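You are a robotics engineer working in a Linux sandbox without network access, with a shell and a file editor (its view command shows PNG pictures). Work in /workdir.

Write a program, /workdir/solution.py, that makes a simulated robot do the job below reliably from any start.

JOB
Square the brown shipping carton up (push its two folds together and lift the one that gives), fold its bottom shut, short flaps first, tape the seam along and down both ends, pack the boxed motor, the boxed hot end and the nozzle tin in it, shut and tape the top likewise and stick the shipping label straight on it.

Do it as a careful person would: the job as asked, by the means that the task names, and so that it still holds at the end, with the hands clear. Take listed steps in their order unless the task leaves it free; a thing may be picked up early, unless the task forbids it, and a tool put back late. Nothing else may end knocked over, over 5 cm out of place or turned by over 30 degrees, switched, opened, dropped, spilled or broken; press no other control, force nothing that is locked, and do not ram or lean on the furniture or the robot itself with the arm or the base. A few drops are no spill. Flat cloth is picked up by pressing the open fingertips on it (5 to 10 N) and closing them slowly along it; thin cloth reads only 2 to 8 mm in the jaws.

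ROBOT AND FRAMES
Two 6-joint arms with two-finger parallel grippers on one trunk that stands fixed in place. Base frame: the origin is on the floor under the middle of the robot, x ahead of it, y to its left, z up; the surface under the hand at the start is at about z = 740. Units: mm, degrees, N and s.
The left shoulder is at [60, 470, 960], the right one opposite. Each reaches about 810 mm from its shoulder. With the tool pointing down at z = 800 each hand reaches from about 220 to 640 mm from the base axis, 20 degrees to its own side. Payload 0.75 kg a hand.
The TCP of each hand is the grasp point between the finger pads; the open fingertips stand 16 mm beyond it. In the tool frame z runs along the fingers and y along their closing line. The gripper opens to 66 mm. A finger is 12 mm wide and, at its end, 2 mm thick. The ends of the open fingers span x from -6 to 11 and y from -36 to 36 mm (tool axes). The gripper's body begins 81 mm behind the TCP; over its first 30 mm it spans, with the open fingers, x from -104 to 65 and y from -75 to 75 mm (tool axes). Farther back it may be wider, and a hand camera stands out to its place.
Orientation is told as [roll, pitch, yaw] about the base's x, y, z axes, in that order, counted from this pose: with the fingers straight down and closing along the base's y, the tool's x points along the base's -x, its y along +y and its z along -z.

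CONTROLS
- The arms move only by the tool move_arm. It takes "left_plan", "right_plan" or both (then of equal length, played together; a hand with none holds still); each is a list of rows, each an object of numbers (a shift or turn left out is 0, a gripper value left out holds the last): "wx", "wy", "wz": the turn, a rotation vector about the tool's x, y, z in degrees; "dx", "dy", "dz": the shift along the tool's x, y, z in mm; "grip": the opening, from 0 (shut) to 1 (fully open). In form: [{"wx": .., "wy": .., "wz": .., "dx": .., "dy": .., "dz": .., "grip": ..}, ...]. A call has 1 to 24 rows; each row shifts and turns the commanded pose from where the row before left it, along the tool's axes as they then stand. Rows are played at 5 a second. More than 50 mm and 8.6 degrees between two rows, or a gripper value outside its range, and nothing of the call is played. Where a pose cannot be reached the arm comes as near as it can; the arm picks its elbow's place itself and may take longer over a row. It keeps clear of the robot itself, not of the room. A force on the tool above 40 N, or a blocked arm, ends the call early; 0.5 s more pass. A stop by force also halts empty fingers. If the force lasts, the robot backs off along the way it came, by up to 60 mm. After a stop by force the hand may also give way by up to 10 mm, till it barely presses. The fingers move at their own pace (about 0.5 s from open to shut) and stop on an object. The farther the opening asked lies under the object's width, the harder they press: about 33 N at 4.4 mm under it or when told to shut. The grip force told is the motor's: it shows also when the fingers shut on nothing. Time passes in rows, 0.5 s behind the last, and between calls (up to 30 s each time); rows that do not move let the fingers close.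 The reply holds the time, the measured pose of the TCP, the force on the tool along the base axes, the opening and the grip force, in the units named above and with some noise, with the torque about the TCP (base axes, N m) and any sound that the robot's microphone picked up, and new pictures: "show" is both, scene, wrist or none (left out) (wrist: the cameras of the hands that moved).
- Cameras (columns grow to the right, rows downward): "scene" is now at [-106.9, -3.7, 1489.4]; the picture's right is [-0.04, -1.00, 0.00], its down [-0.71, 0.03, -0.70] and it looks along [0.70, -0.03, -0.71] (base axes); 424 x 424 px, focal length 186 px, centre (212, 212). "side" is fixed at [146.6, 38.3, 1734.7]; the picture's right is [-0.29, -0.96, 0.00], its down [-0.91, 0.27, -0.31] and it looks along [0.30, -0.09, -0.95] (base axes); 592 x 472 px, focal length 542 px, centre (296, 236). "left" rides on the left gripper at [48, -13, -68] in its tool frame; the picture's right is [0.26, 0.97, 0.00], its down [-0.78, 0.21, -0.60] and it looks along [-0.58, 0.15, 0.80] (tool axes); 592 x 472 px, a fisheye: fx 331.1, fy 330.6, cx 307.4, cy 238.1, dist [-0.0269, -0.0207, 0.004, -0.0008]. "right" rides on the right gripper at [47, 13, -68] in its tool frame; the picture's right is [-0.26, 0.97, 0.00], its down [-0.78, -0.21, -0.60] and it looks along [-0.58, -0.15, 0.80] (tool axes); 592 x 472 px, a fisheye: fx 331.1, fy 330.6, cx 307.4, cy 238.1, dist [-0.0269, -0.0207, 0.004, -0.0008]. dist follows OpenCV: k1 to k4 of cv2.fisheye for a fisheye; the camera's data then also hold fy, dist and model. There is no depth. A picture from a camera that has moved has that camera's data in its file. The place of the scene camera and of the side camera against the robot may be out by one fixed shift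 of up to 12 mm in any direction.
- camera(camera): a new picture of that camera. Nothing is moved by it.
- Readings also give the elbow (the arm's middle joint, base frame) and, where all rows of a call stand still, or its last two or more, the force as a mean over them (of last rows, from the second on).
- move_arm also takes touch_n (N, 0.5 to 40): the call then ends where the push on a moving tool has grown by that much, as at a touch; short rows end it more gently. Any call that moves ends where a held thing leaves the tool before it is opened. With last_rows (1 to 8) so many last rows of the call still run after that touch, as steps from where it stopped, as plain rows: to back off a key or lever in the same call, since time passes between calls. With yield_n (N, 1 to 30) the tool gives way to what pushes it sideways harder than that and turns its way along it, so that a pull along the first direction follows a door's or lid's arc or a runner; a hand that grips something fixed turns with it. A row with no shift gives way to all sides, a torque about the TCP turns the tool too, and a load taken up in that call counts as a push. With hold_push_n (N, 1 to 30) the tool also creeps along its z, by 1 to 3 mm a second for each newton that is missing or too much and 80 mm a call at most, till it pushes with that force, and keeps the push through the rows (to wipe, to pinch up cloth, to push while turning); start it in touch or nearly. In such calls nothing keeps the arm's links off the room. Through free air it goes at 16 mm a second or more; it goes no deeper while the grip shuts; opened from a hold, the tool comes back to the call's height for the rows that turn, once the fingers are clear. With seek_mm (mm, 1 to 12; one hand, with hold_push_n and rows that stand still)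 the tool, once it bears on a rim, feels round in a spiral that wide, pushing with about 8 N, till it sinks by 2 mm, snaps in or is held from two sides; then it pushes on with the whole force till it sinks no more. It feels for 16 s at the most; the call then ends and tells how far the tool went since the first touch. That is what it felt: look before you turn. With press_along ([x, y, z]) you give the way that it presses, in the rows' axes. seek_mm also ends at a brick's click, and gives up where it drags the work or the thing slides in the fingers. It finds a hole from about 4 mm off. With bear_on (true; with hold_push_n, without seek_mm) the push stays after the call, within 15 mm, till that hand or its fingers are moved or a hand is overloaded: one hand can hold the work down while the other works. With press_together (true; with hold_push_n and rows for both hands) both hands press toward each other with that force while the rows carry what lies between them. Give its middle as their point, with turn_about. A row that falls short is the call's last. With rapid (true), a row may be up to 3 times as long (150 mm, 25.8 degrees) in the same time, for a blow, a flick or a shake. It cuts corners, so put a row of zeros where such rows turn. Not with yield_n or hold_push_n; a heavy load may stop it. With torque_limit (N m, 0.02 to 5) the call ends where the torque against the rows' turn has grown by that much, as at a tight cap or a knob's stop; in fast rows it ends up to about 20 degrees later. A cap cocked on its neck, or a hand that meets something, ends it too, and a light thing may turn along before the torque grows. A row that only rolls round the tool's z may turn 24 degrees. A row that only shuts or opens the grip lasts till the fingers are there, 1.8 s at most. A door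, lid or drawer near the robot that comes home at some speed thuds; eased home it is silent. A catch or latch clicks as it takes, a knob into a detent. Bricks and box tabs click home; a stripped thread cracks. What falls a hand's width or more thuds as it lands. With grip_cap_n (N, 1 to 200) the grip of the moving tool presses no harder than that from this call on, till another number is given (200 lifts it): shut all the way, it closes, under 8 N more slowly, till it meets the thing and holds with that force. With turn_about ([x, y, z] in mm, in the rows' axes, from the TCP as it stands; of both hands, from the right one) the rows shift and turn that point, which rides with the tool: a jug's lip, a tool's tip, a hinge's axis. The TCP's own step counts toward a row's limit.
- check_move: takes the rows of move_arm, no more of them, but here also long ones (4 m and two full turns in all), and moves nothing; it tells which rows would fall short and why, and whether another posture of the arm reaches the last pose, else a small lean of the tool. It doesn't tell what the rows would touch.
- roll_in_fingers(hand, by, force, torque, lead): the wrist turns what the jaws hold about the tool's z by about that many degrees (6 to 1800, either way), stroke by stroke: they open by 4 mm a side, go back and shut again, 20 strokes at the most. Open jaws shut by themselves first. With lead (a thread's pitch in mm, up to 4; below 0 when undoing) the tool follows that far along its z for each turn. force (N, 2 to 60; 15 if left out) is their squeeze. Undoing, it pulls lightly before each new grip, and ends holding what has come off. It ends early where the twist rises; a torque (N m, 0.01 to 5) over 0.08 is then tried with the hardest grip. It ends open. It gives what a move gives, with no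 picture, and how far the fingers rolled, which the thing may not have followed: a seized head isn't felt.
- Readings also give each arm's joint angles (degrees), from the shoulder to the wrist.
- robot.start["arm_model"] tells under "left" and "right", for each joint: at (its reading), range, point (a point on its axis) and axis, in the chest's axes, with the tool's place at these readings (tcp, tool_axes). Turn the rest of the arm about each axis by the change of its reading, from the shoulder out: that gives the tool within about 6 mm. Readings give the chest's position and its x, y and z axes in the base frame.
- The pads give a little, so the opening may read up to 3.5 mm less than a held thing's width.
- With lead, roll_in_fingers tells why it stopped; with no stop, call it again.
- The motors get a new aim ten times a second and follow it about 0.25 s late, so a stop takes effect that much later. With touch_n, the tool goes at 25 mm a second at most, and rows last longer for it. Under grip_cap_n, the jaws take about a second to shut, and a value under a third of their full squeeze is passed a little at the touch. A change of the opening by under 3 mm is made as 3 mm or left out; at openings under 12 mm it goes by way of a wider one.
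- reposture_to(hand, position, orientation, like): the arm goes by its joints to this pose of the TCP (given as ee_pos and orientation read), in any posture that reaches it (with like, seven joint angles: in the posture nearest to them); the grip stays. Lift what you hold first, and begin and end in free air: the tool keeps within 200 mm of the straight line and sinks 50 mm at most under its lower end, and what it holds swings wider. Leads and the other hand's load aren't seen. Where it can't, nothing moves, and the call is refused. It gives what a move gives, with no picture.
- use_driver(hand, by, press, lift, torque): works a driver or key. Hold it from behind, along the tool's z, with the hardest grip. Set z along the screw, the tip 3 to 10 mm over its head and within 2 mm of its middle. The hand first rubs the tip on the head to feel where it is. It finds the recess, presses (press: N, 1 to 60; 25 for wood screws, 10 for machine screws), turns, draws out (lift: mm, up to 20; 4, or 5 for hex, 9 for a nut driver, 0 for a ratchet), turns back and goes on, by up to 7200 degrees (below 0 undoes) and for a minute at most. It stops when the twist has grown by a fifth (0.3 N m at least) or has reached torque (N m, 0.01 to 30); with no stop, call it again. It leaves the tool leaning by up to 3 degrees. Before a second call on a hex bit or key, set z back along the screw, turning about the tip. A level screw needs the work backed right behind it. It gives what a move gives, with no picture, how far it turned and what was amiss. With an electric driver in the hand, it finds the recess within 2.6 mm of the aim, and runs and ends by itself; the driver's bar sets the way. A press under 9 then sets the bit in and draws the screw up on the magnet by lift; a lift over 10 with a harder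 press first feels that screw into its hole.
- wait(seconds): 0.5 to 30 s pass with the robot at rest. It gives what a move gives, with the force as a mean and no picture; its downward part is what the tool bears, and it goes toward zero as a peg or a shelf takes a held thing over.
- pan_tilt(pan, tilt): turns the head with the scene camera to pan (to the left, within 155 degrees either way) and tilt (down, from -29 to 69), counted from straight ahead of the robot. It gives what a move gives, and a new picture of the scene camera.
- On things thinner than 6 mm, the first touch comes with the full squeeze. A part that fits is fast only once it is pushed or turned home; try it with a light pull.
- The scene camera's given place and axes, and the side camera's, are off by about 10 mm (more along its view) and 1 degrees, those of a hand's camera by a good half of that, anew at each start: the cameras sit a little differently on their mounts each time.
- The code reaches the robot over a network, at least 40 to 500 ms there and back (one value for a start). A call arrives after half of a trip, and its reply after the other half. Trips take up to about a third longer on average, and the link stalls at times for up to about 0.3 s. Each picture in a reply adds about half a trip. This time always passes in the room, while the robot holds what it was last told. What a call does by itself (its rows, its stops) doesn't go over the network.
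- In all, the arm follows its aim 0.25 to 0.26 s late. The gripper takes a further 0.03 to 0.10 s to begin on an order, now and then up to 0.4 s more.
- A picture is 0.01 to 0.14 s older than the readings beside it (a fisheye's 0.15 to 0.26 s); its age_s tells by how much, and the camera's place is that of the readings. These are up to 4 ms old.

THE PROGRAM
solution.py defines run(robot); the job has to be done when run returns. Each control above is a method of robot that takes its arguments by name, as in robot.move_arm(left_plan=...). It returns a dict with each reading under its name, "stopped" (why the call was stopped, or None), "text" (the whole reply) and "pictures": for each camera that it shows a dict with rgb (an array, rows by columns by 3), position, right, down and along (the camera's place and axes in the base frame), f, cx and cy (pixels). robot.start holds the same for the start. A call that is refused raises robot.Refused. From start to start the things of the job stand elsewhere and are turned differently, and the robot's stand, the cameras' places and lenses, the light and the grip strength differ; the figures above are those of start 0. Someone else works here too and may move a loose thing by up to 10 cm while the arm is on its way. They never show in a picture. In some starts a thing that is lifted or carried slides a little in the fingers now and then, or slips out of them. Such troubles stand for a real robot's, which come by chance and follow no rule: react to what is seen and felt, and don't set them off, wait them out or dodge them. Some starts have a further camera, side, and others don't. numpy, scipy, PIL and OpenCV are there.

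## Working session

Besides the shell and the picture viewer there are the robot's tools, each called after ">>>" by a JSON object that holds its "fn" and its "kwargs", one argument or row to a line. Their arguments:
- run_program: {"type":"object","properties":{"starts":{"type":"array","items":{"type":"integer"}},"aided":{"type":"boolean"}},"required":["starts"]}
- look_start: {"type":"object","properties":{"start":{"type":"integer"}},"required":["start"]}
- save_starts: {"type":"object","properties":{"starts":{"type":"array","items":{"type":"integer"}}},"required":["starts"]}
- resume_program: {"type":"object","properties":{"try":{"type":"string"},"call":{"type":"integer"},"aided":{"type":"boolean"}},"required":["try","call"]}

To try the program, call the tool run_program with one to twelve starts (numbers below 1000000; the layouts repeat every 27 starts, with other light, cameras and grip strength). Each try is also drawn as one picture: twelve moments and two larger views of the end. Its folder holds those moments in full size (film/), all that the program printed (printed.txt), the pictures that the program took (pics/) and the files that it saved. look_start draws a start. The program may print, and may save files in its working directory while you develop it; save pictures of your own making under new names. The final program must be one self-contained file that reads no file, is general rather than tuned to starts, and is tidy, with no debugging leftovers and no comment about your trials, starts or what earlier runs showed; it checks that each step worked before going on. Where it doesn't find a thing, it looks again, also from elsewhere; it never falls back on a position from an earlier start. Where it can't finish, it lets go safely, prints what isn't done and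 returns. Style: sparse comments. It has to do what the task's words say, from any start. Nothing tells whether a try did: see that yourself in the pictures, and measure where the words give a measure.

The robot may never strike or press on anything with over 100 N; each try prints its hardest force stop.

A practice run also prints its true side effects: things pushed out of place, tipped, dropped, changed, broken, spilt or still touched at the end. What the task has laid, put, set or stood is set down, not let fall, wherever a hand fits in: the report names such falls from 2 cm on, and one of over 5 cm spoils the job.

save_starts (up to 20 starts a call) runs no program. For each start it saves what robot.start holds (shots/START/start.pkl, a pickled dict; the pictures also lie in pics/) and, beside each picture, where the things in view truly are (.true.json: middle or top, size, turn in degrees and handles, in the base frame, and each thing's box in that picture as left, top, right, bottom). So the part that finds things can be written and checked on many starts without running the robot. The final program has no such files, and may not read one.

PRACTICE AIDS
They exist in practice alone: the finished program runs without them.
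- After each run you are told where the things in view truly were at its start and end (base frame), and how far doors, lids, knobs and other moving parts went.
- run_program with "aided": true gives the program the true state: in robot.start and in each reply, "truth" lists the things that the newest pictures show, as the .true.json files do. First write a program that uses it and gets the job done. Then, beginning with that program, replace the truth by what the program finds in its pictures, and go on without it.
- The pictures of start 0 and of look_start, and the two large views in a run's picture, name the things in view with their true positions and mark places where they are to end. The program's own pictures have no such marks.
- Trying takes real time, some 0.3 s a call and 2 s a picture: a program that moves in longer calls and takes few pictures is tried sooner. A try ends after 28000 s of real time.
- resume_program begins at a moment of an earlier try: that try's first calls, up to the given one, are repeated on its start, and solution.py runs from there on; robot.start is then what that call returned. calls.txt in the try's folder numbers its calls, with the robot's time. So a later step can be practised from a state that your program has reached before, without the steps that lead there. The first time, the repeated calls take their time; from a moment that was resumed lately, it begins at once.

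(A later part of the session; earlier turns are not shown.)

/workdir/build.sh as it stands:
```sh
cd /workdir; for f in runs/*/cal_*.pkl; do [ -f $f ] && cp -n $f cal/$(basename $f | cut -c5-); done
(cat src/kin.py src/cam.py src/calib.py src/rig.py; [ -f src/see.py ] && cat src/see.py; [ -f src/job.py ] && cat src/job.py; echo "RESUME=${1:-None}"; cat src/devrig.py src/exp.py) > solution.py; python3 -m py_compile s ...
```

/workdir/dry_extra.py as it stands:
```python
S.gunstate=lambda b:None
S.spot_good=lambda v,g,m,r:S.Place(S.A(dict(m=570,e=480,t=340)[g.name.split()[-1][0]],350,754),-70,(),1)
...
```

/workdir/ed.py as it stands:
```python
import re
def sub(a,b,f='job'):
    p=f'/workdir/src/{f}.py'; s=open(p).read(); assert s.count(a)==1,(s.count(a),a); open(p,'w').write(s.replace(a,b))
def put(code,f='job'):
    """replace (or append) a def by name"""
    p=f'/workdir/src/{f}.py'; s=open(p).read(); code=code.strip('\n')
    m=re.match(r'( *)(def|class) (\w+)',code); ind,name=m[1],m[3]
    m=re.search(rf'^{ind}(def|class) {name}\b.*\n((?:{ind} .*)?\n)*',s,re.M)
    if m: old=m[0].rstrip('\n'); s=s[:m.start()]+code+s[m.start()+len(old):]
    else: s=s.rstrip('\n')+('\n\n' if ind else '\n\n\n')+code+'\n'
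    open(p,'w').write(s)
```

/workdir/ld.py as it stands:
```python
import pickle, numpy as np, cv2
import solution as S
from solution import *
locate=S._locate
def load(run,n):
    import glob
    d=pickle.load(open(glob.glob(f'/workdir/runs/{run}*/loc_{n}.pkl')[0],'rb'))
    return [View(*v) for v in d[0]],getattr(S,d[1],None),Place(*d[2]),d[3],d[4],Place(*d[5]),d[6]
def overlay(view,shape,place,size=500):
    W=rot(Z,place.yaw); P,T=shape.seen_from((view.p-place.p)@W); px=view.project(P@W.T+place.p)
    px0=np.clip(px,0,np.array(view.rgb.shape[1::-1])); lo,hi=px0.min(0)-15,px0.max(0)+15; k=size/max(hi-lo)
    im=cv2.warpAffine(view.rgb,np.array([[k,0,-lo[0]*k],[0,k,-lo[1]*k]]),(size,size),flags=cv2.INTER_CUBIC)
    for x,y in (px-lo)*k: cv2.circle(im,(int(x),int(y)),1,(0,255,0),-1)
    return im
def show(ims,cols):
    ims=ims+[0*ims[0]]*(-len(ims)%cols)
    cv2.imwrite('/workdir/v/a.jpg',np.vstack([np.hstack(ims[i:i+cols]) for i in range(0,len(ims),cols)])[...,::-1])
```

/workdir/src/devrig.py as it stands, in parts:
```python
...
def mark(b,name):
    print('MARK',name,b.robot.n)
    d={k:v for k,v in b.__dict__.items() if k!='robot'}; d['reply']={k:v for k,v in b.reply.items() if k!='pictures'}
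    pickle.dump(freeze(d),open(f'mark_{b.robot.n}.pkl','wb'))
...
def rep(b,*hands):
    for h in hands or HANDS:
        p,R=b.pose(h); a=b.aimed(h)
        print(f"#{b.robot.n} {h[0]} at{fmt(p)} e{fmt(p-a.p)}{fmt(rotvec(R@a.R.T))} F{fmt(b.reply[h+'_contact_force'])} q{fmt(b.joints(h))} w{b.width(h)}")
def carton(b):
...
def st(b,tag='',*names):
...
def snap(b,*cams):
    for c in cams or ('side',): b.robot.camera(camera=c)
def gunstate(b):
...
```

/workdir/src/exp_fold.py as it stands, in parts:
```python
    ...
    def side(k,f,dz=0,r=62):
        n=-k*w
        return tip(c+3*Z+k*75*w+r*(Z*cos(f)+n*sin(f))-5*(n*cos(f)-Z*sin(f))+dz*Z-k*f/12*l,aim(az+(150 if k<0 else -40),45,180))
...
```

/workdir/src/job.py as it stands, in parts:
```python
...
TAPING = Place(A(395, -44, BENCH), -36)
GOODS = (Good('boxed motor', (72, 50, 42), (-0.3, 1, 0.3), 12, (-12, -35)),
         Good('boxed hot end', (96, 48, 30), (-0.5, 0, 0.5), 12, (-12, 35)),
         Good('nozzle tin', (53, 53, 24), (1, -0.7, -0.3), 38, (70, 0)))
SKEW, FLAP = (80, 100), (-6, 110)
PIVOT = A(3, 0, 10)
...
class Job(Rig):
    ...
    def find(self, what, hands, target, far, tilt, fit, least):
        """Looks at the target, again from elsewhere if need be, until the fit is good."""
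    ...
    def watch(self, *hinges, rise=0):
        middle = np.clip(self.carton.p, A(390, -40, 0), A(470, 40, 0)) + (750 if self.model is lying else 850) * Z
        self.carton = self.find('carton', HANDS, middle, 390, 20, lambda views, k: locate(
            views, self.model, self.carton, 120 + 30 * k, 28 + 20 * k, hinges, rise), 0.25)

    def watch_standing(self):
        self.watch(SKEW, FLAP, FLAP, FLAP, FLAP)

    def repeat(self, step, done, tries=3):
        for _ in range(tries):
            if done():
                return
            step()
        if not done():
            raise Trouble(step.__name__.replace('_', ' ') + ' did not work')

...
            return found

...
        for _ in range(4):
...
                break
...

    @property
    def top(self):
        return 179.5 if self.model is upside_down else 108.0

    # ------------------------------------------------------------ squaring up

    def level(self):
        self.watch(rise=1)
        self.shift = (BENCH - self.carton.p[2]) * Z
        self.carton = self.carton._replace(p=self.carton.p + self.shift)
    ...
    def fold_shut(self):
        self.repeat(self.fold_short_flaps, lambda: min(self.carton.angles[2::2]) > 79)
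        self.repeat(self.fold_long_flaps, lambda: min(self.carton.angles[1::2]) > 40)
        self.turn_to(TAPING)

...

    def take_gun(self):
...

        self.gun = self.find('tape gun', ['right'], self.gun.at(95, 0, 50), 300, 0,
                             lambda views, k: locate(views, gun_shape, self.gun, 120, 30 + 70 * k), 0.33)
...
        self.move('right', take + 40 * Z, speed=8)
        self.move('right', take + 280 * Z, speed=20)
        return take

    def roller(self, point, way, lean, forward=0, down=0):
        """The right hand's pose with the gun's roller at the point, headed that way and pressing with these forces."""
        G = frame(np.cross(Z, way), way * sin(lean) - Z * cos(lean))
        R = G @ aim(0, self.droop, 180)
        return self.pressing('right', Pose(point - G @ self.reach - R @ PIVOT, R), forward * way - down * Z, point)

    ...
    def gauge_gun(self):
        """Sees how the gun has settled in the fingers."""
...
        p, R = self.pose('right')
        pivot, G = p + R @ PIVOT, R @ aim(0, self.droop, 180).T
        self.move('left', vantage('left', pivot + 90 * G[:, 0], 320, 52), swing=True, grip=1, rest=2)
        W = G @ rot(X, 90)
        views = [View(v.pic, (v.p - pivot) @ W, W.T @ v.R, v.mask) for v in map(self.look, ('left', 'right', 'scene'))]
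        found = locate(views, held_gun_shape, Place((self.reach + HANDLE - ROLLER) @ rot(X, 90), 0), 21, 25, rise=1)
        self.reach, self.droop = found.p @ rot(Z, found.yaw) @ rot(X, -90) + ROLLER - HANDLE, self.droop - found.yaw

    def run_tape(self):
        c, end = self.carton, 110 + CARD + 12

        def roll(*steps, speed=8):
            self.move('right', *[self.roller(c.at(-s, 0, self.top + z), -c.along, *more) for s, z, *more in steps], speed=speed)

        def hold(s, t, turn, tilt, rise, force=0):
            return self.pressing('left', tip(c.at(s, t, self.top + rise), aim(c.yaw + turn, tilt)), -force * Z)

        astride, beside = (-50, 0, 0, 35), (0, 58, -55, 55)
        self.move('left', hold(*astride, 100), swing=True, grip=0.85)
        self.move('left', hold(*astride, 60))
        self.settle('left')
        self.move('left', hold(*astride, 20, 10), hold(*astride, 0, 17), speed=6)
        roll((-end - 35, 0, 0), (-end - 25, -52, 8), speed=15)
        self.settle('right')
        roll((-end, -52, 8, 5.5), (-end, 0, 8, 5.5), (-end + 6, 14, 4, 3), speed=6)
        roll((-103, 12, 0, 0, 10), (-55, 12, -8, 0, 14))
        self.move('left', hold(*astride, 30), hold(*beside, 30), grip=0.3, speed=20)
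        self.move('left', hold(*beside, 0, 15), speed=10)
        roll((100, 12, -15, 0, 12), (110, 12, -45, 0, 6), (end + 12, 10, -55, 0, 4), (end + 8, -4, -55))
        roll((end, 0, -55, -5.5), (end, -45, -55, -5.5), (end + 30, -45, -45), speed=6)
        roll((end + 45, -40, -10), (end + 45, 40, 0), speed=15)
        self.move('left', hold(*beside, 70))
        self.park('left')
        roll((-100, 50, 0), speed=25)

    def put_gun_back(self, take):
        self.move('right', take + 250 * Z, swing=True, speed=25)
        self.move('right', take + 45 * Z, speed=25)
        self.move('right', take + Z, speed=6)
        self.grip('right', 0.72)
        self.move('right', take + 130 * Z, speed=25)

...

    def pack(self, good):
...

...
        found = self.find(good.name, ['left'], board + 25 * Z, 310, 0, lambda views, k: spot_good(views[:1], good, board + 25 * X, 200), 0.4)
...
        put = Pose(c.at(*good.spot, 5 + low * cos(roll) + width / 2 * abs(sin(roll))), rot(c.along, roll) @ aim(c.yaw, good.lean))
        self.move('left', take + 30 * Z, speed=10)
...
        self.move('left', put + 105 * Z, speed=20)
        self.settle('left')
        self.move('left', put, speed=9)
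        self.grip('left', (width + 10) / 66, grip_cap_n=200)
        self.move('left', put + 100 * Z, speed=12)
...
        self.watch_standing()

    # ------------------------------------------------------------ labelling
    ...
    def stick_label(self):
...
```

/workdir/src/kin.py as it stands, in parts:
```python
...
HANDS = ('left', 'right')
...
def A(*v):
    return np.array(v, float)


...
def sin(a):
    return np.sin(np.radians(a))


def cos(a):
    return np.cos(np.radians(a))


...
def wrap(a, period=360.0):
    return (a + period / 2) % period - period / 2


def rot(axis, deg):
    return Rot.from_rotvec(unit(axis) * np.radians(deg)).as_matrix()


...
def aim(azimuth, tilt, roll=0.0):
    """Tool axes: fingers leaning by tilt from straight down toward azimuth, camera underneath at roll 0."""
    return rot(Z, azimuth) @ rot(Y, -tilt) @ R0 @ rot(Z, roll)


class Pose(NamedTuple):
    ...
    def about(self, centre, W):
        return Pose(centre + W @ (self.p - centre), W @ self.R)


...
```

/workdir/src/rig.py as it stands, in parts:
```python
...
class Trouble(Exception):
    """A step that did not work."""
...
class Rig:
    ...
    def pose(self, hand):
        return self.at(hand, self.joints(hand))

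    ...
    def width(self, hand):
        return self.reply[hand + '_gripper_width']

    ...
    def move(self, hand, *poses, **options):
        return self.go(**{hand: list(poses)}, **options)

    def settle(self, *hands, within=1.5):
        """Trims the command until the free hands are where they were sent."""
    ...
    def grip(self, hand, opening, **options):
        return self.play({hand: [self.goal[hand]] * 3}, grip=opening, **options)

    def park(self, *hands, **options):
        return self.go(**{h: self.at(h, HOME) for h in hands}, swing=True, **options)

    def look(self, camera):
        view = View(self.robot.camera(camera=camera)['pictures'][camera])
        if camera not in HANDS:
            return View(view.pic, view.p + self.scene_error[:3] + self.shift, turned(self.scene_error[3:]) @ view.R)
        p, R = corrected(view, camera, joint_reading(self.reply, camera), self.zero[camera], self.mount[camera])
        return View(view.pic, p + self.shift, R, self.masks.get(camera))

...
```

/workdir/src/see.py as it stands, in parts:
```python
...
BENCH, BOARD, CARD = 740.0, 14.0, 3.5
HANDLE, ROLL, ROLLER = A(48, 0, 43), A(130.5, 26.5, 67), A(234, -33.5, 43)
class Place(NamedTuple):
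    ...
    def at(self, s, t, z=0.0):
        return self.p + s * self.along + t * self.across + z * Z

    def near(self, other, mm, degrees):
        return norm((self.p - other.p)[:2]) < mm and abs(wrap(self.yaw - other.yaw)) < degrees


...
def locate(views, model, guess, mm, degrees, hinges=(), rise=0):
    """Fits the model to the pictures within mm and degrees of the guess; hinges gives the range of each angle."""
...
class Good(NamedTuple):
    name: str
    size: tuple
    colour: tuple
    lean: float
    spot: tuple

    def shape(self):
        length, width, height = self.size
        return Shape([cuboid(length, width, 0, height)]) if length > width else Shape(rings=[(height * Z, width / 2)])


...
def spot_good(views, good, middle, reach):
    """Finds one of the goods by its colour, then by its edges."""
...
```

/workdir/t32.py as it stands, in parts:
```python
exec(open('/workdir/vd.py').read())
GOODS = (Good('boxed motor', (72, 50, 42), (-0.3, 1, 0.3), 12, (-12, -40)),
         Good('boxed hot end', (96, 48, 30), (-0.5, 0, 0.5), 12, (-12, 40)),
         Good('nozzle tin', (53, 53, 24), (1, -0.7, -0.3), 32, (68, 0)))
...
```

View /workdir/v/a.jpg

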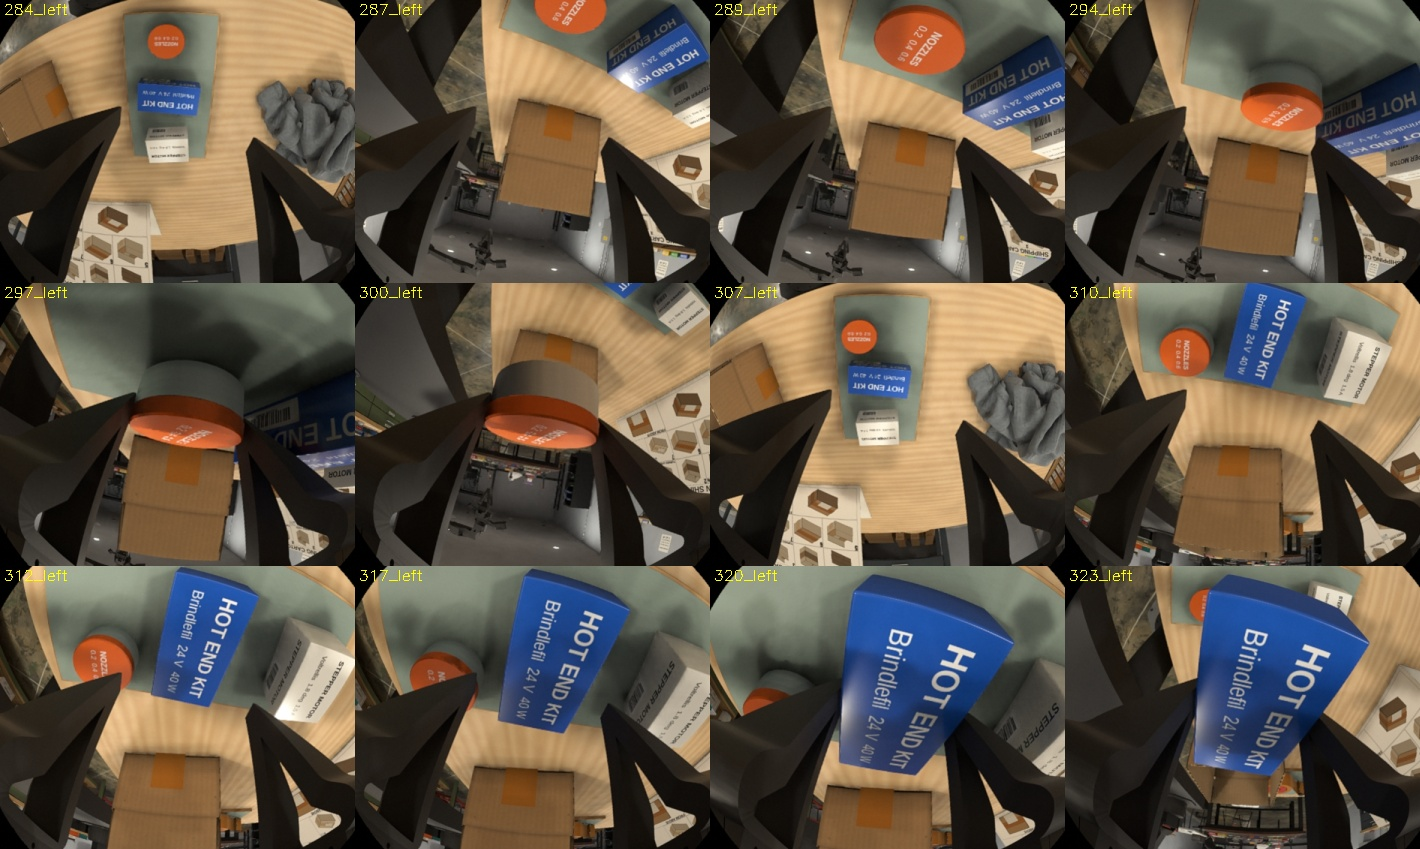

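```bash
cd /workdir
cat > /tmp/e.py <<'E'
from ed import *
sub("(-12, -40)","(-12, -35)"); sub("(-12, 40)","(-12, 35)")
sub('''    @property
    def top(''','''    def seize(self, hand, thing, shape, grasp, width, force):
        """Comes down on the thing, following it if it has moved, and checks that it sits rightly in the jaws."""
        def look_closely():
            found = locate([self.look(hand)], shape, thing, 42, 12 * (len(shape().blocks) > 0))
            if found.match < 0.3:
                raise Trouble('a thing was no longer where it had been seen')
            return found

        self.move(hand, grasp(thing) + 120 * Z, swing=True, grip=min(1, (width + 26) / 66))
        for _ in range(4):
            self.move(hand, grasp(thing) + 42 * Z)
            self.settle(hand)
            before, thing = thing, look_closely()
            if thing.near(before, 5, 4):
                break
        self.move(hand, grasp(thing), speed=10)
        self.grip(hand, 0, grip_cap_n=force)
        if abs(self.width(hand) - width) > 4.5 or not look_closely().near(thing, 9, 8):
            raise Trouble('a thing was not gripped well')
        return thing

    @property
    def top(''')
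put('''    def pack(self, good):
        def grasp(at):
            return Pose(at.at(0, 0, low), aim(wrap(at.yaw + 70, 180) - 70, good.lean))

        board, (_, width, height) = A(420, 330, BENCH + BOARD), good.size
        c, low, roll = self.carton, max(height - 8, 21), 0.6 * good.spot[1]
        found = self.find(good.name, ['left'], board + 25 * Z, 310, 0, lambda views, k: spot_good(views[:1], good, board + 25 * X, 200), 0.4)
        take = grasp(self.seize('left', found, good.shape, grasp, width, 16))
        put = Pose(c.at(*good.spot, 5 + low * cos(roll) + width / 2 * abs(sin(roll))), rot(c.along, roll) @ aim(c.yaw, good.lean))
        self.move('left', take + 30 * Z, speed=10)
        self.move('left', take + 205 * Z, put + 210 * Z)
        self.move('left', put + 105 * Z, speed=20)
        self.settle('left')
        self.move('left', put, speed=9)
        self.grip('left', (width + 10) / 66, grip_cap_n=200)
        self.move('left', put + 100 * Z, speed=12)
        self.move('left', put + 200 * Z)
        self.watch_standing()
''')
put('''    def take_gun(self):
        def grasp(at):
            R = aim(at.yaw, 40, 180)
            return Pose(at.at(*HANDLE) + 11 * R[:, 2], R)

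        self.gun = self.find('tape gun', ['right'], self.gun.at(95, 0, 50), 300, 0,
                             lambda views, k: locate(views, gun_shape, self.gun, 120, 30 + 70 * k), 0.33)
        self.gun = self.seize('right', self.gun, gun_shape, grasp, 22, 200)
        take = grasp(self.gun)
        self.reach, self.droop = (self.gun.at(*ROLLER) - take.p - take.R @ PIVOT) @ rot(Z, self.gun.yaw), 44
        self.move('right', take + 40 * Z, speed=8)
        self.move('right', take + 280 * Z, speed=20)
        return take
''')
sub("""        self.move('right', self.roller(self.carton.at(160, 0, self.top + 55), -self.carton.along, 0), swing=True, speed=25)
""","")
sub("""        p, R = self.pose('right')
        pivot""","""        self.move('right', self.roller(self.carton.at(165, 0, self.top + 40), -self.carton.along, 0), swing=True, speed=25)
        p, R = self.pose('right')
        pivot""")
sub("roll((end, -8, -55, -5.5), (end, -58, -55, -5.5), (end + 30, -55, -45)","roll((end, 0, -55, -5.5), (end, -45, -55, -5.5), (end + 30, -45, -45)")
sub("(end + 8, -8, -55))","(end + 8, -4, -55))")
E
PYTHONPATH=. python3 /tmp/e.py
cat >> dry_extra.py <<'E'
_sz=S.Job.seize
def sz(s,h,t,sh,g,w,f):
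    s.width=lambda h:w
    return _sz(s,h,t,sh,g,w,f)
S.Job.seize=sz
E
cat > src/exp.py <<'E'
def exp(b):
    for g in GOODS: b.pack(g); st(b,'',g.name)
    snap(b); mark(b,'packed')
    b.fold_shut(); mark(b,'folded')
    b.take=b.take_gun(); b.gauge_gun(); gunstate(b)
    b.repeat(b.seat_gun,lambda:24<b.droop<41); mark(b,'gun')
    b.run_tape()
    b.put_gun_back(b.take); b.park(*HANDS); b.carton=b.carton._replace(angles=(90,)*5); b.watch(SKEW); mark(b,'taped')
    print(b.stick_label()); b.park(*HANDS); snap(b)
E
sh build.sh "('084_start0',235)"; python3 dry.py
```

```text
True
dry ok
```

>>> {"fn": "resume_program", "kwargs": {
  "try": "084_start0",
  "call": 235,
  "aided": true
}}

```text
start 0: the program ran to its end; ended at 580 s after 69 calls; force stops 2, the hardest at 41 N; side effects: ct nozzles is still touched; boxed motor was let fall 5 cm into its place; boxed hot end was let fall 4 cm into its place; picture: runs/086_start0/film.png
truly, at the start (base frame, mm): brown shipping carton middle [442.0, 99.0, 742.0], turned -83.0 degrees; boxed motor middle [524.0, 314.0, 775.0], turned -95.0 degrees; brown shipping carton inside top [398.0, 94.0, 818.0], turned -83.0 degrees; boxed hot end middle [433.0, 330.0, 769.0], turned -104.0 degrees; nozzle tin middle [344.0, 342.0, 766.0], turned -100.0 degrees; shipping label middle [396.0, -428.0, 829.0], turned -93.0 degrees; brown shipping carton back bottom flap middle [373.0, -61.0, 751.0], turned to 0.0 degrees (shut 90.0, open 0.0); brown shipping carton back wall middle [461.0, -50.0, 751.0], turned to 178.0 degrees (shut 90.0, open 0.0); brown shipping carton front bottom flap middle [354.0, 88.0, 742.0], turned to 0.0 degrees (shut 90.0, open 0.0); brown shipping carton left bottom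 flap middle [354.0, 123.0, 748.0], turned to 0.0 degrees (shut 90.0, open 0.0); brown shipping carton back top flap middle [550.0, -38.0, 751.0], turned to 0.0 degrees (shut 90.0, open 0.0); red tape gun middle [466.0, -283.0, 783.0], turned -1.0 degrees; order board middle [435.0, 330.0, 747.0], turned -100.0 degrees; brown shipping carton left wall middle [438.0, 134.0, 748.0], turned to 2.0 degrees (shut 90.0, open 0.0); brown shipping carton front top flap middle [531.0, 110.0, 742.0], turned to 0.0 degrees (shut 90.0, open 0.0); brown shipping carton left top flap middle [522.0, 145.0, 748.0], turned to 0.0 degrees (shut 90.0, open 0.0)
truly, at the end (base frame, mm): brown shipping carton middle [493.0, 8.0, 792.0], turned -93.0 degrees; boxed motor middle [388.0, 15.0, 767.0], turned -82.0 degrees; brown shipping carton inside top [417.0, 11.0, 748.0], turned -93.0 degrees; boxed hot end middle [457.0, 18.0, 762.0], turned -89.0 degrees; nozzle tin middle [338.0, 341.0, 766.0], turned -100.0 degrees; shipping label middle [396.0, -428.0, 829.0], turned -93.0 degrees; order board middle [435.0, 330.0, 747.0], turned -100.0 degrees; brown shipping carton left wall middle [422.0, 120.0, 792.0], turned to 87.5 degrees (shut 90.0, open 0.0); brown shipping carton left top flap middle [422.0, 121.0, 877.0], turned to -1.2 degrees (shut 90.0, open 0.0); brown shipping carton right top flap middle [411.0, -103.0, 877.0], turned to 0.4 degrees (shut 90.0, open 0.0); brown shipping carton left bottom flap middle [422.0, 82.0, 746.0], turned to 89.8 degrees (shut 90.0, open 0.0); brown shipping carton back top flap middle [339.0, 9.0, 881.0], turned to -1.4 degrees (shut 90.0, open 0.0); brown shipping carton back wall middle [340.0, 9.0, 792.0], turned to 92.5 degrees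 (shut 90.0, open 0.0); brown shipping carton back bottom flap middle [378.0, 7.0, 742.0], turned to 90.1 degrees (shut 90.0, open 0.0); brown shipping carton front top flap middle [494.0, 8.0, 881.0], turned to -0.8 degrees (shut 90.0, open 0.0); grey work t-shirt middle [522.0, 633.0, 784.0], its own corners (two of the hem, then the upper outer ends) [[428.0, 625.0, 743.0], [532.0, 651.0, 742.0], [441.0, 504.0, 752.0], [453.0, 692.0, 741.0]], the middle of its top edge [632.0, 601.0, 745.0], 12% lying open
truly, parts that move: brown shipping carton back bottom flap turns from 90 (shut) to 0 (open) degrees: 0 at the start, 0 to 90.2 on the way, 90.1 at the end; brown shipping carton back wall turns from 90 (shut) to 0 (open) degrees: 178 at the start, 92.5 to 178 on the way, 92.5 at the end; brown shipping carton front bottom flap turns from 90 (shut) to 0 (open) degrees: 0 at the start, 0 to 90.2 on the way, 90.1 at the end; brown shipping carton left bottom flap turns from 90 (shut) to 0 (open) degrees: 0 at the start, 0 to 89.9 on the way, 89.8 at the end; brown shipping carton back top flap turns from 90 (shut) to 0 (open) degrees: 0 at the start, -1.4 to 6.3 on the way, -1.4 at the end; brown shipping carton left wall turns from 90 (shut) to 0 (open) degrees: 2 at the start, 2 to 87.5 on the way, 87.5 at the end; brown shipping carton front top flap turns from 90 (shut) to 0 (open) degrees: 0 at the start, -6.7 to 0 on the way, -0.8 at the end; brown shipping carton left top flap turns from 90 (shut) to 0 (open) degrees: 0 at the start, -1.2 to 0 on the way, -1.2 at the end
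#238 SEE shape [514 321 754] -94 [] m0.59
#244 SEE shape [516 319 754] -94 [] m0.59
#247 SEE shape [513 321 754] -94 [] m0.57
STOP 254 stopped in row 1 (left hand): the force on the tool passed its limit at 41 
#260 SEE upright [399 13 740] -90 [92 2 1 -0 1] m0.35 T  bb=90 lb=90 rb=90 a=88 c[400 8 792] l-91/-0 hz1.00
 T  bb=90 lb=90 rb=90 a=88 c[400 8 792] l-91/-0 hz1.00 |  motor [372 15 767] y-81.0 t3
#263 SEE shape [424 334 754] -103 [] m0.59
#268 SEE shape [472 324 754] -103 [] m0.55
#273 SEE shape [474 322 754] -103 [] m0.51
#276 SEE shape [472 324 754] -102 [] m0.59
STOP 283 stopped in row 12 (left hand): the force on the tool passed its limit at 40
#290 SEE upright [415 13 740] -91 [92 -3 2 1 -2] m0.34 T  lb=90 rb=90 a=88 c[416 8 792] l-93/0 hz1.00
 T  lb=90 rb=90 a=88 c[416 8 792] l-93/0 hz1.00 | ot end [457 18 762] y-89.0 t0
#293 SEE shape [336 345 754] -80 [] m0.84
#298 SEE shape [330 350 754] -80 [] m0.45
#301 SEE shape [331 348 754] -80 [] m0.52
#304 SEE shape [340 328 754] -80 [] m0.34
FAIL Trouble('a thing was not gripped well') ['exp:1230', 'pack:1064', 'seize:768']
MARK end 304
```

```bash
cd /workdir
cat > /tmp/e.py <<'E'
from ed import *
s=open('src/job.py').read()
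i,j=s.index("GOODS = ("),s.index("SKEW, FLAP")
s=s[:i]+'''GOODS = (Good('boxed motor', (72, 50, 42), (-0.3, 1, 0.3), -12, 12, -20),
         Good('boxed hot end', (96, 48, 30), (-0.5, 0, 0.5), -12, 12, 20),
         Good('nozzle tin', (53, 53, 24), (1, -0.7, -0.3), 70, 38, 0))
'''+s[j:]
open('src/job.py','w').write(s)
sub("""    lean: float
    spot: tuple
""","""    spot: float
    lean: float
    roll: float
""",'see')
sub("c, low, roll = self.carton, max(height - 8, 21), 0.6 * good.spot[1]","c, low = self.carton, max(height - 8, 21)")
sub("""        put = Pose(c.at(*good.spot, 5 + low * cos(roll) + width / 2 * abs(sin(roll))), rot(c.along, roll) @ aim(c.yaw, good.lean))
""","""        inside = Pose(c.at(good.spot, 0, low + 13), aim(c.yaw, good.lean))
        put = inside.about(inside.p + 96 * Z, rot(c.along, good.roll))
        put.p[2] = BENCH + 5 + low * cos(good.roll) + width / 2 * abs(sin(good.roll))
""")
sub("put + 210 * Z)","inside + 200 * Z)"); sub("put + 105 * Z","inside + 75 * Z")
sub("self.move('left', put, speed=9)","self.move('left', inside, speed=9); snap(self)\n        self.move('left', put, speed=9); snap(self)")
sub("put + 200 * Z","inside + 200 * Z")
E
PYTHONPATH=. python3 /tmp/e.py
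cat > src/exp.py <<'E'
def exp(b):
    go=b.move
    def move(h,*ps,**k):
        r=go(h,*ps,**k)
        if ps[-1].p[1]<100 and ps[-1].p[2]<900: rep(b,h); st(b)
    b.move=move
    try:
        for g in GOODS[:2]: b.pack(g); st(b,'',g.name)
    finally: del b.move
E
sh build.sh "('084_start0',235)"; python3 dry.py; cat > t31.py <<'E'
from ld import *
ims=[]
for n in (298,301,304):
    views,m,g,a,k,f,T=load('086',n); print([t['centre'] for t in T if 'tin' in t['name']],f.p)
    ims+=[overlay(v,GOODS[2].shape(),f,420) for v in views]
show(ims,3)
E
python3 t31.py
```

```text
dry ok
[[344.0, 342.0, 766.0]] [330.1 349.5 754. ]
[[344.0, 342.0, 766.0]] [331. 348. 754.]
[[338.0, 341.0, 766.0]] [340.1 328.5 754. ]
```

View /workdir/v/a.jpg

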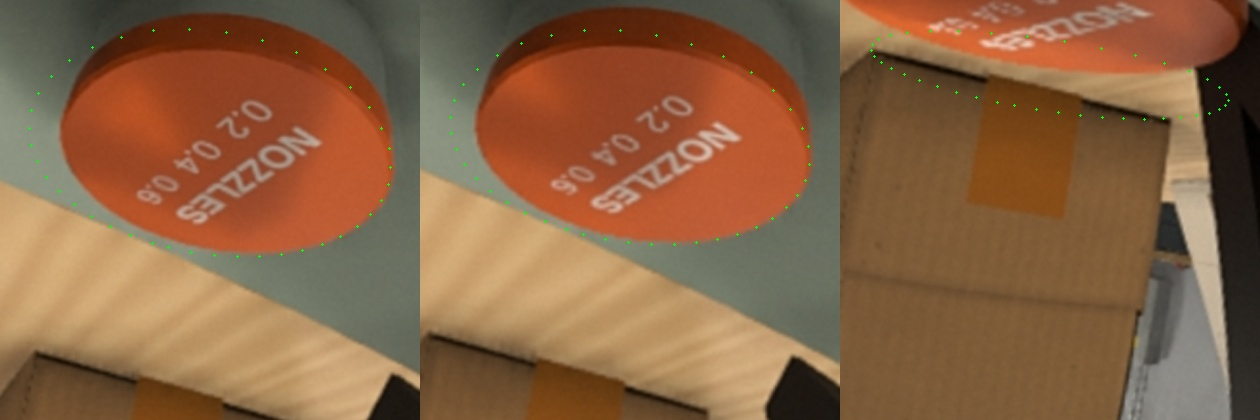

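>>> {"fn": "resume_program", "kwargs": {
  "try": "084_start0",
  "call": 235,
  "aided": true
}}

```text
start 0: the program ran to its end; ended at 565 s after 60 calls; force stops 0; side effects: none; picture: runs/087_start0/film.png
truly, at the start (base frame, mm): brown shipping carton middle [442.0, 99.0, 742.0], turned -83.0 degrees; boxed motor middle [524.0, 314.0, 775.0], turned -95.0 degrees; brown shipping carton inside top [398.0, 94.0, 818.0], turned -83.0 degrees; boxed hot end middle [433.0, 330.0, 769.0], turned -104.0 degrees; nozzle tin middle [344.0, 342.0, 766.0], turned -100.0 degrees; shipping label middle [396.0, -428.0, 829.0], turned -93.0 degrees; brown shipping carton back bottom flap middle [373.0, -61.0, 751.0], turned to 0.0 degrees (shut 90.0, open 0.0); brown shipping carton back wall middle [461.0, -50.0, 751.0], turned to 178.0 degrees (shut 90.0, open 0.0); brown shipping carton front bottom flap middle [354.0, 88.0, 742.0], turned to 0.0 degrees (shut 90.0, open 0.0); brown shipping carton left bottom flap middle [354.0, 123.0, 748.0], turned to 0.0 degrees (shut 90.0, open 0.0); brown shipping carton back top flap middle [550.0, -38.0, 751.0], turned to 0.0 degrees (shut 90.0, open 0.0); red tape gun middle [466.0, -283.0, 783.0], turned -1.0 degrees; order board middle [435.0, 330.0, 747.0], turned -100.0 degrees; brown shipping carton left wall middle [438.0, 134.0, 748.0], turned to 2.0 degrees (shut 90.0, open 0.0); brown shipping carton front top flap middle [531.0, 110.0, 742.0], turned to 0.0 degrees (shut 90.0, open 0.0); brown shipping carton left top flap middle [522.0, 145.0, 748.0], turned to 0.0 degrees (shut 90.0, open 0.0)
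truly, at the end (base frame, mm): brown shipping carton middle [474.0, 11.0, 792.0], turned -91.0 degrees; boxed motor middle [348.0, 20.0, 767.0], turned -91.0 degrees; brown shipping carton inside top [398.0, 12.0, 748.0], turned -91.0 degrees; boxed hot end middle [434.0, 16.0, 762.0], turned -87.0 degrees; nozzle tin middle [344.0, 342.0, 766.0], turned -100.0 degrees; shipping label middle [396.0, -428.0, 829.0], turned -93.0 degrees; brown shipping carton left top flap middle [399.0, 122.0, 877.0], turned to -1.2 degrees (shut 90.0, open 0.0); brown shipping carton right top flap middle [396.0, -103.0, 877.0], turned to 0.4 degrees (shut 90.0, open 0.0); brown shipping carton back top flap middle [320.0, 7.0, 881.0], turned to -1.5 degrees (shut 90.0, open 0.0); brown shipping carton front top flap middle [475.0, 11.0, 881.0], turned to -1.5 degrees (shut 90.0, open 0.0); brown shipping carton left wall middle [399.0, 121.0, 792.0], turned to 87.5 degrees (shut 90.0, open 0.0); brown shipping carton right wall middle [396.0, -103.0, 792.0], turned to 87.5 degrees (shut 90.0, open 0.0); brown shipping carton back wall middle [321.0, 7.0, 792.0], turned to 92.5 degrees (shut 90.0, open 0.0); brown shipping carton left bottom flap middle [400.0, 83.0, 746.0], turned to 89.8 degrees (shut 90.0, open 0.0); brown shipping carton right bottom flap middle [395.0, -65.0, 746.0], turned to 89.8 degrees (shut 90.0, open 0.0); brown shipping carton back bottom flap middle [359.0, 6.0, 742.0], turned to 90.2 degrees (shut 90.0, open 0.0)
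truly, parts that move: brown shipping carton back bottom flap turns from 90 (shut) to 0 (open) degrees: 0 at the start, 0 to 90.2 on the way, 90.2 at the end; brown shipping carton back wall turns from 90 (shut) to 0 (open) degrees: 178 at the start, 92.5 to 178 on the way, 92.5 at the end; brown shipping carton front bottom flap turns from 90 (shut) to 0 (open) degrees: 0 at the start, 0 to 90.2 on the way, 90.1 at the end; brown shipping carton left bottom flap turns from 90 (shut) to 0 (open) degrees: 0 at the start, 0 to 89.9 on the way, 89.8 at the end; brown shipping carton back top flap turns from 90 (shut) to 0 (open) degrees: 0 at the start, -1.5 to 1.1 on the way, -1.5 at the end; brown shipping carton left wall turns from 90 (shut) to 0 (open) degrees: 2 at the start, 2 to 87.5 on the way, 87.5 at the end; brown shipping carton front top flap turns from 90 (shut) to 0 (open) degrees: 0 at the start, -5.3 to 0 on the way, -1.5 at the end; brown shipping carton left top flap turns from 90 (shut) to 0 (open) degrees: 0 at the start, -1.2 to 0 on the way, -1.2 at the end
#238 SEE shape [514 321 754] -94 [] m0.59
#244 SEE shape [515 320 754] -94 [] m0.58
#247 SEE shape [513 322 754] -94 [] m0.56
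#250 l at[390 24 861] e[-6 -0 -1][0 0 -0] F[1 -0 1] q[51 39 68 9 64 -42] w49.6
 T  bb=90 fb=90 lb=90 a=88 c[397 8 792] l-91/-0 hz1.00
#253 l at[395 26 786] e[0 2 -1][-0 0 0] F[1 -1 1] q[50 46 71 10 54 -44] w49.6
 T  bb=90 fb=90 lb=90 rb=90 a=88 c[397 8 792] l-91/0 hz1.00
#255 l at[364 23 787] e[2 -1 2][-1 -0 -0] F[-7 7 0] q[47 51 62 24 72 -49] w49.6
 T  bb=90 fb=90 lb=90 rb=90 a=88 c[397 8 792] l-90/0 hz1.00
#258 l at[364 25 882] e[2 1 -3][0 0 0] F[0 -2 -5] q[47 45 56 23 84 -43] w59.7
 T  bb=90 fb=90 lb=90 a=88 c[396 8 792] l-90/-0 hz1.00
#263 SEE upright [395 13 740] -89 [93 -3 -0 0 -0] m0.35 T  bb=90 lb=90 rb=90 a=88 c[397 9 792] l-90/-0 hz1.00
 T  bb=90 lb=90 rb=90 a=88 c[397 9 792] l-90/-0 hz1.00 |  motor [358 19 767] y-92.0 t3
#266 SEE shape [424 334 754] -103 [] m0.58
#272 SEE shape [473 323 754] -103 [] m0.53
#275 SEE shape [472 325 754] -103 [] m0.52
#278 SEE shape [471 324 754] -102 [] m0.59
#281 l at[393 23 849] e[-2 -2 -1][0 0 -0] F[1 -1 4] q[51 41 68 9 63 -42] w47.3
 T  bb=90 fb=90 lb=90 a=88 c[396 8 792] l-90/-0 hz1.00
#285 l at[400 18 802] e[5 -7 27][-2 -1 1] F[-5 7 23] q[50 44 71 10 53 -43] w48.7
 T  bb=90 fb=90 ft=-5 lb=90 rb=90 a=88 c[396 8 792] l-90/0 hz1.00
#287 l at[426 20 788] e[-2 -5 14][-1 -1 -0] F[1 -3 1] q[54 43 79 -15 35 -27] w47.3
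 T  bb=90 fb=90 ft=-2 lb=90 rb=90 a=88 c[397 9 792] l-90/0 hz1.00
#290 l at[424 23 875] e[-4 -2 1][-0 0 -0] F[1 -1 -6] q[54 35 75 -11 49 -32] w58.3
 T  bb=90 fb=90 lb=90 a=88 c[398 9 792] l-91/-0 hz1.00
#295 SEE upright [396 13 740] -90 [93 -3 -0 0 -3] m0.33 T  bb=90 lb=90 rb=90 a=88 c[398 9 792] l-91/0 hz1.00
 T  bb=90 lb=90 rb=90 a=88 c[398 9 792] l-91/0 hz1.00 | ot end [434 16 762] y-87.0 t0
MARK end 295
```

```bash
cd /workdir && python3 - <<'E'
import glob,cv2,numpy as np
D=sorted(glob.glob('runs/*'))[-1]
ims=[cv2.resize(cv2.imread(f)[130:350,170:390],None,fx=2,fy=2,interpolation=cv2.INTER_CUBIC) for f in sorted(glob.glob(D+'/pics/*side.png'))[-4:]]
cv2.imwrite('v/b.jpg',(255*(np.hstack(ims)/255)**.7).astype('uint8'))
E
```

```text
(no output)
```

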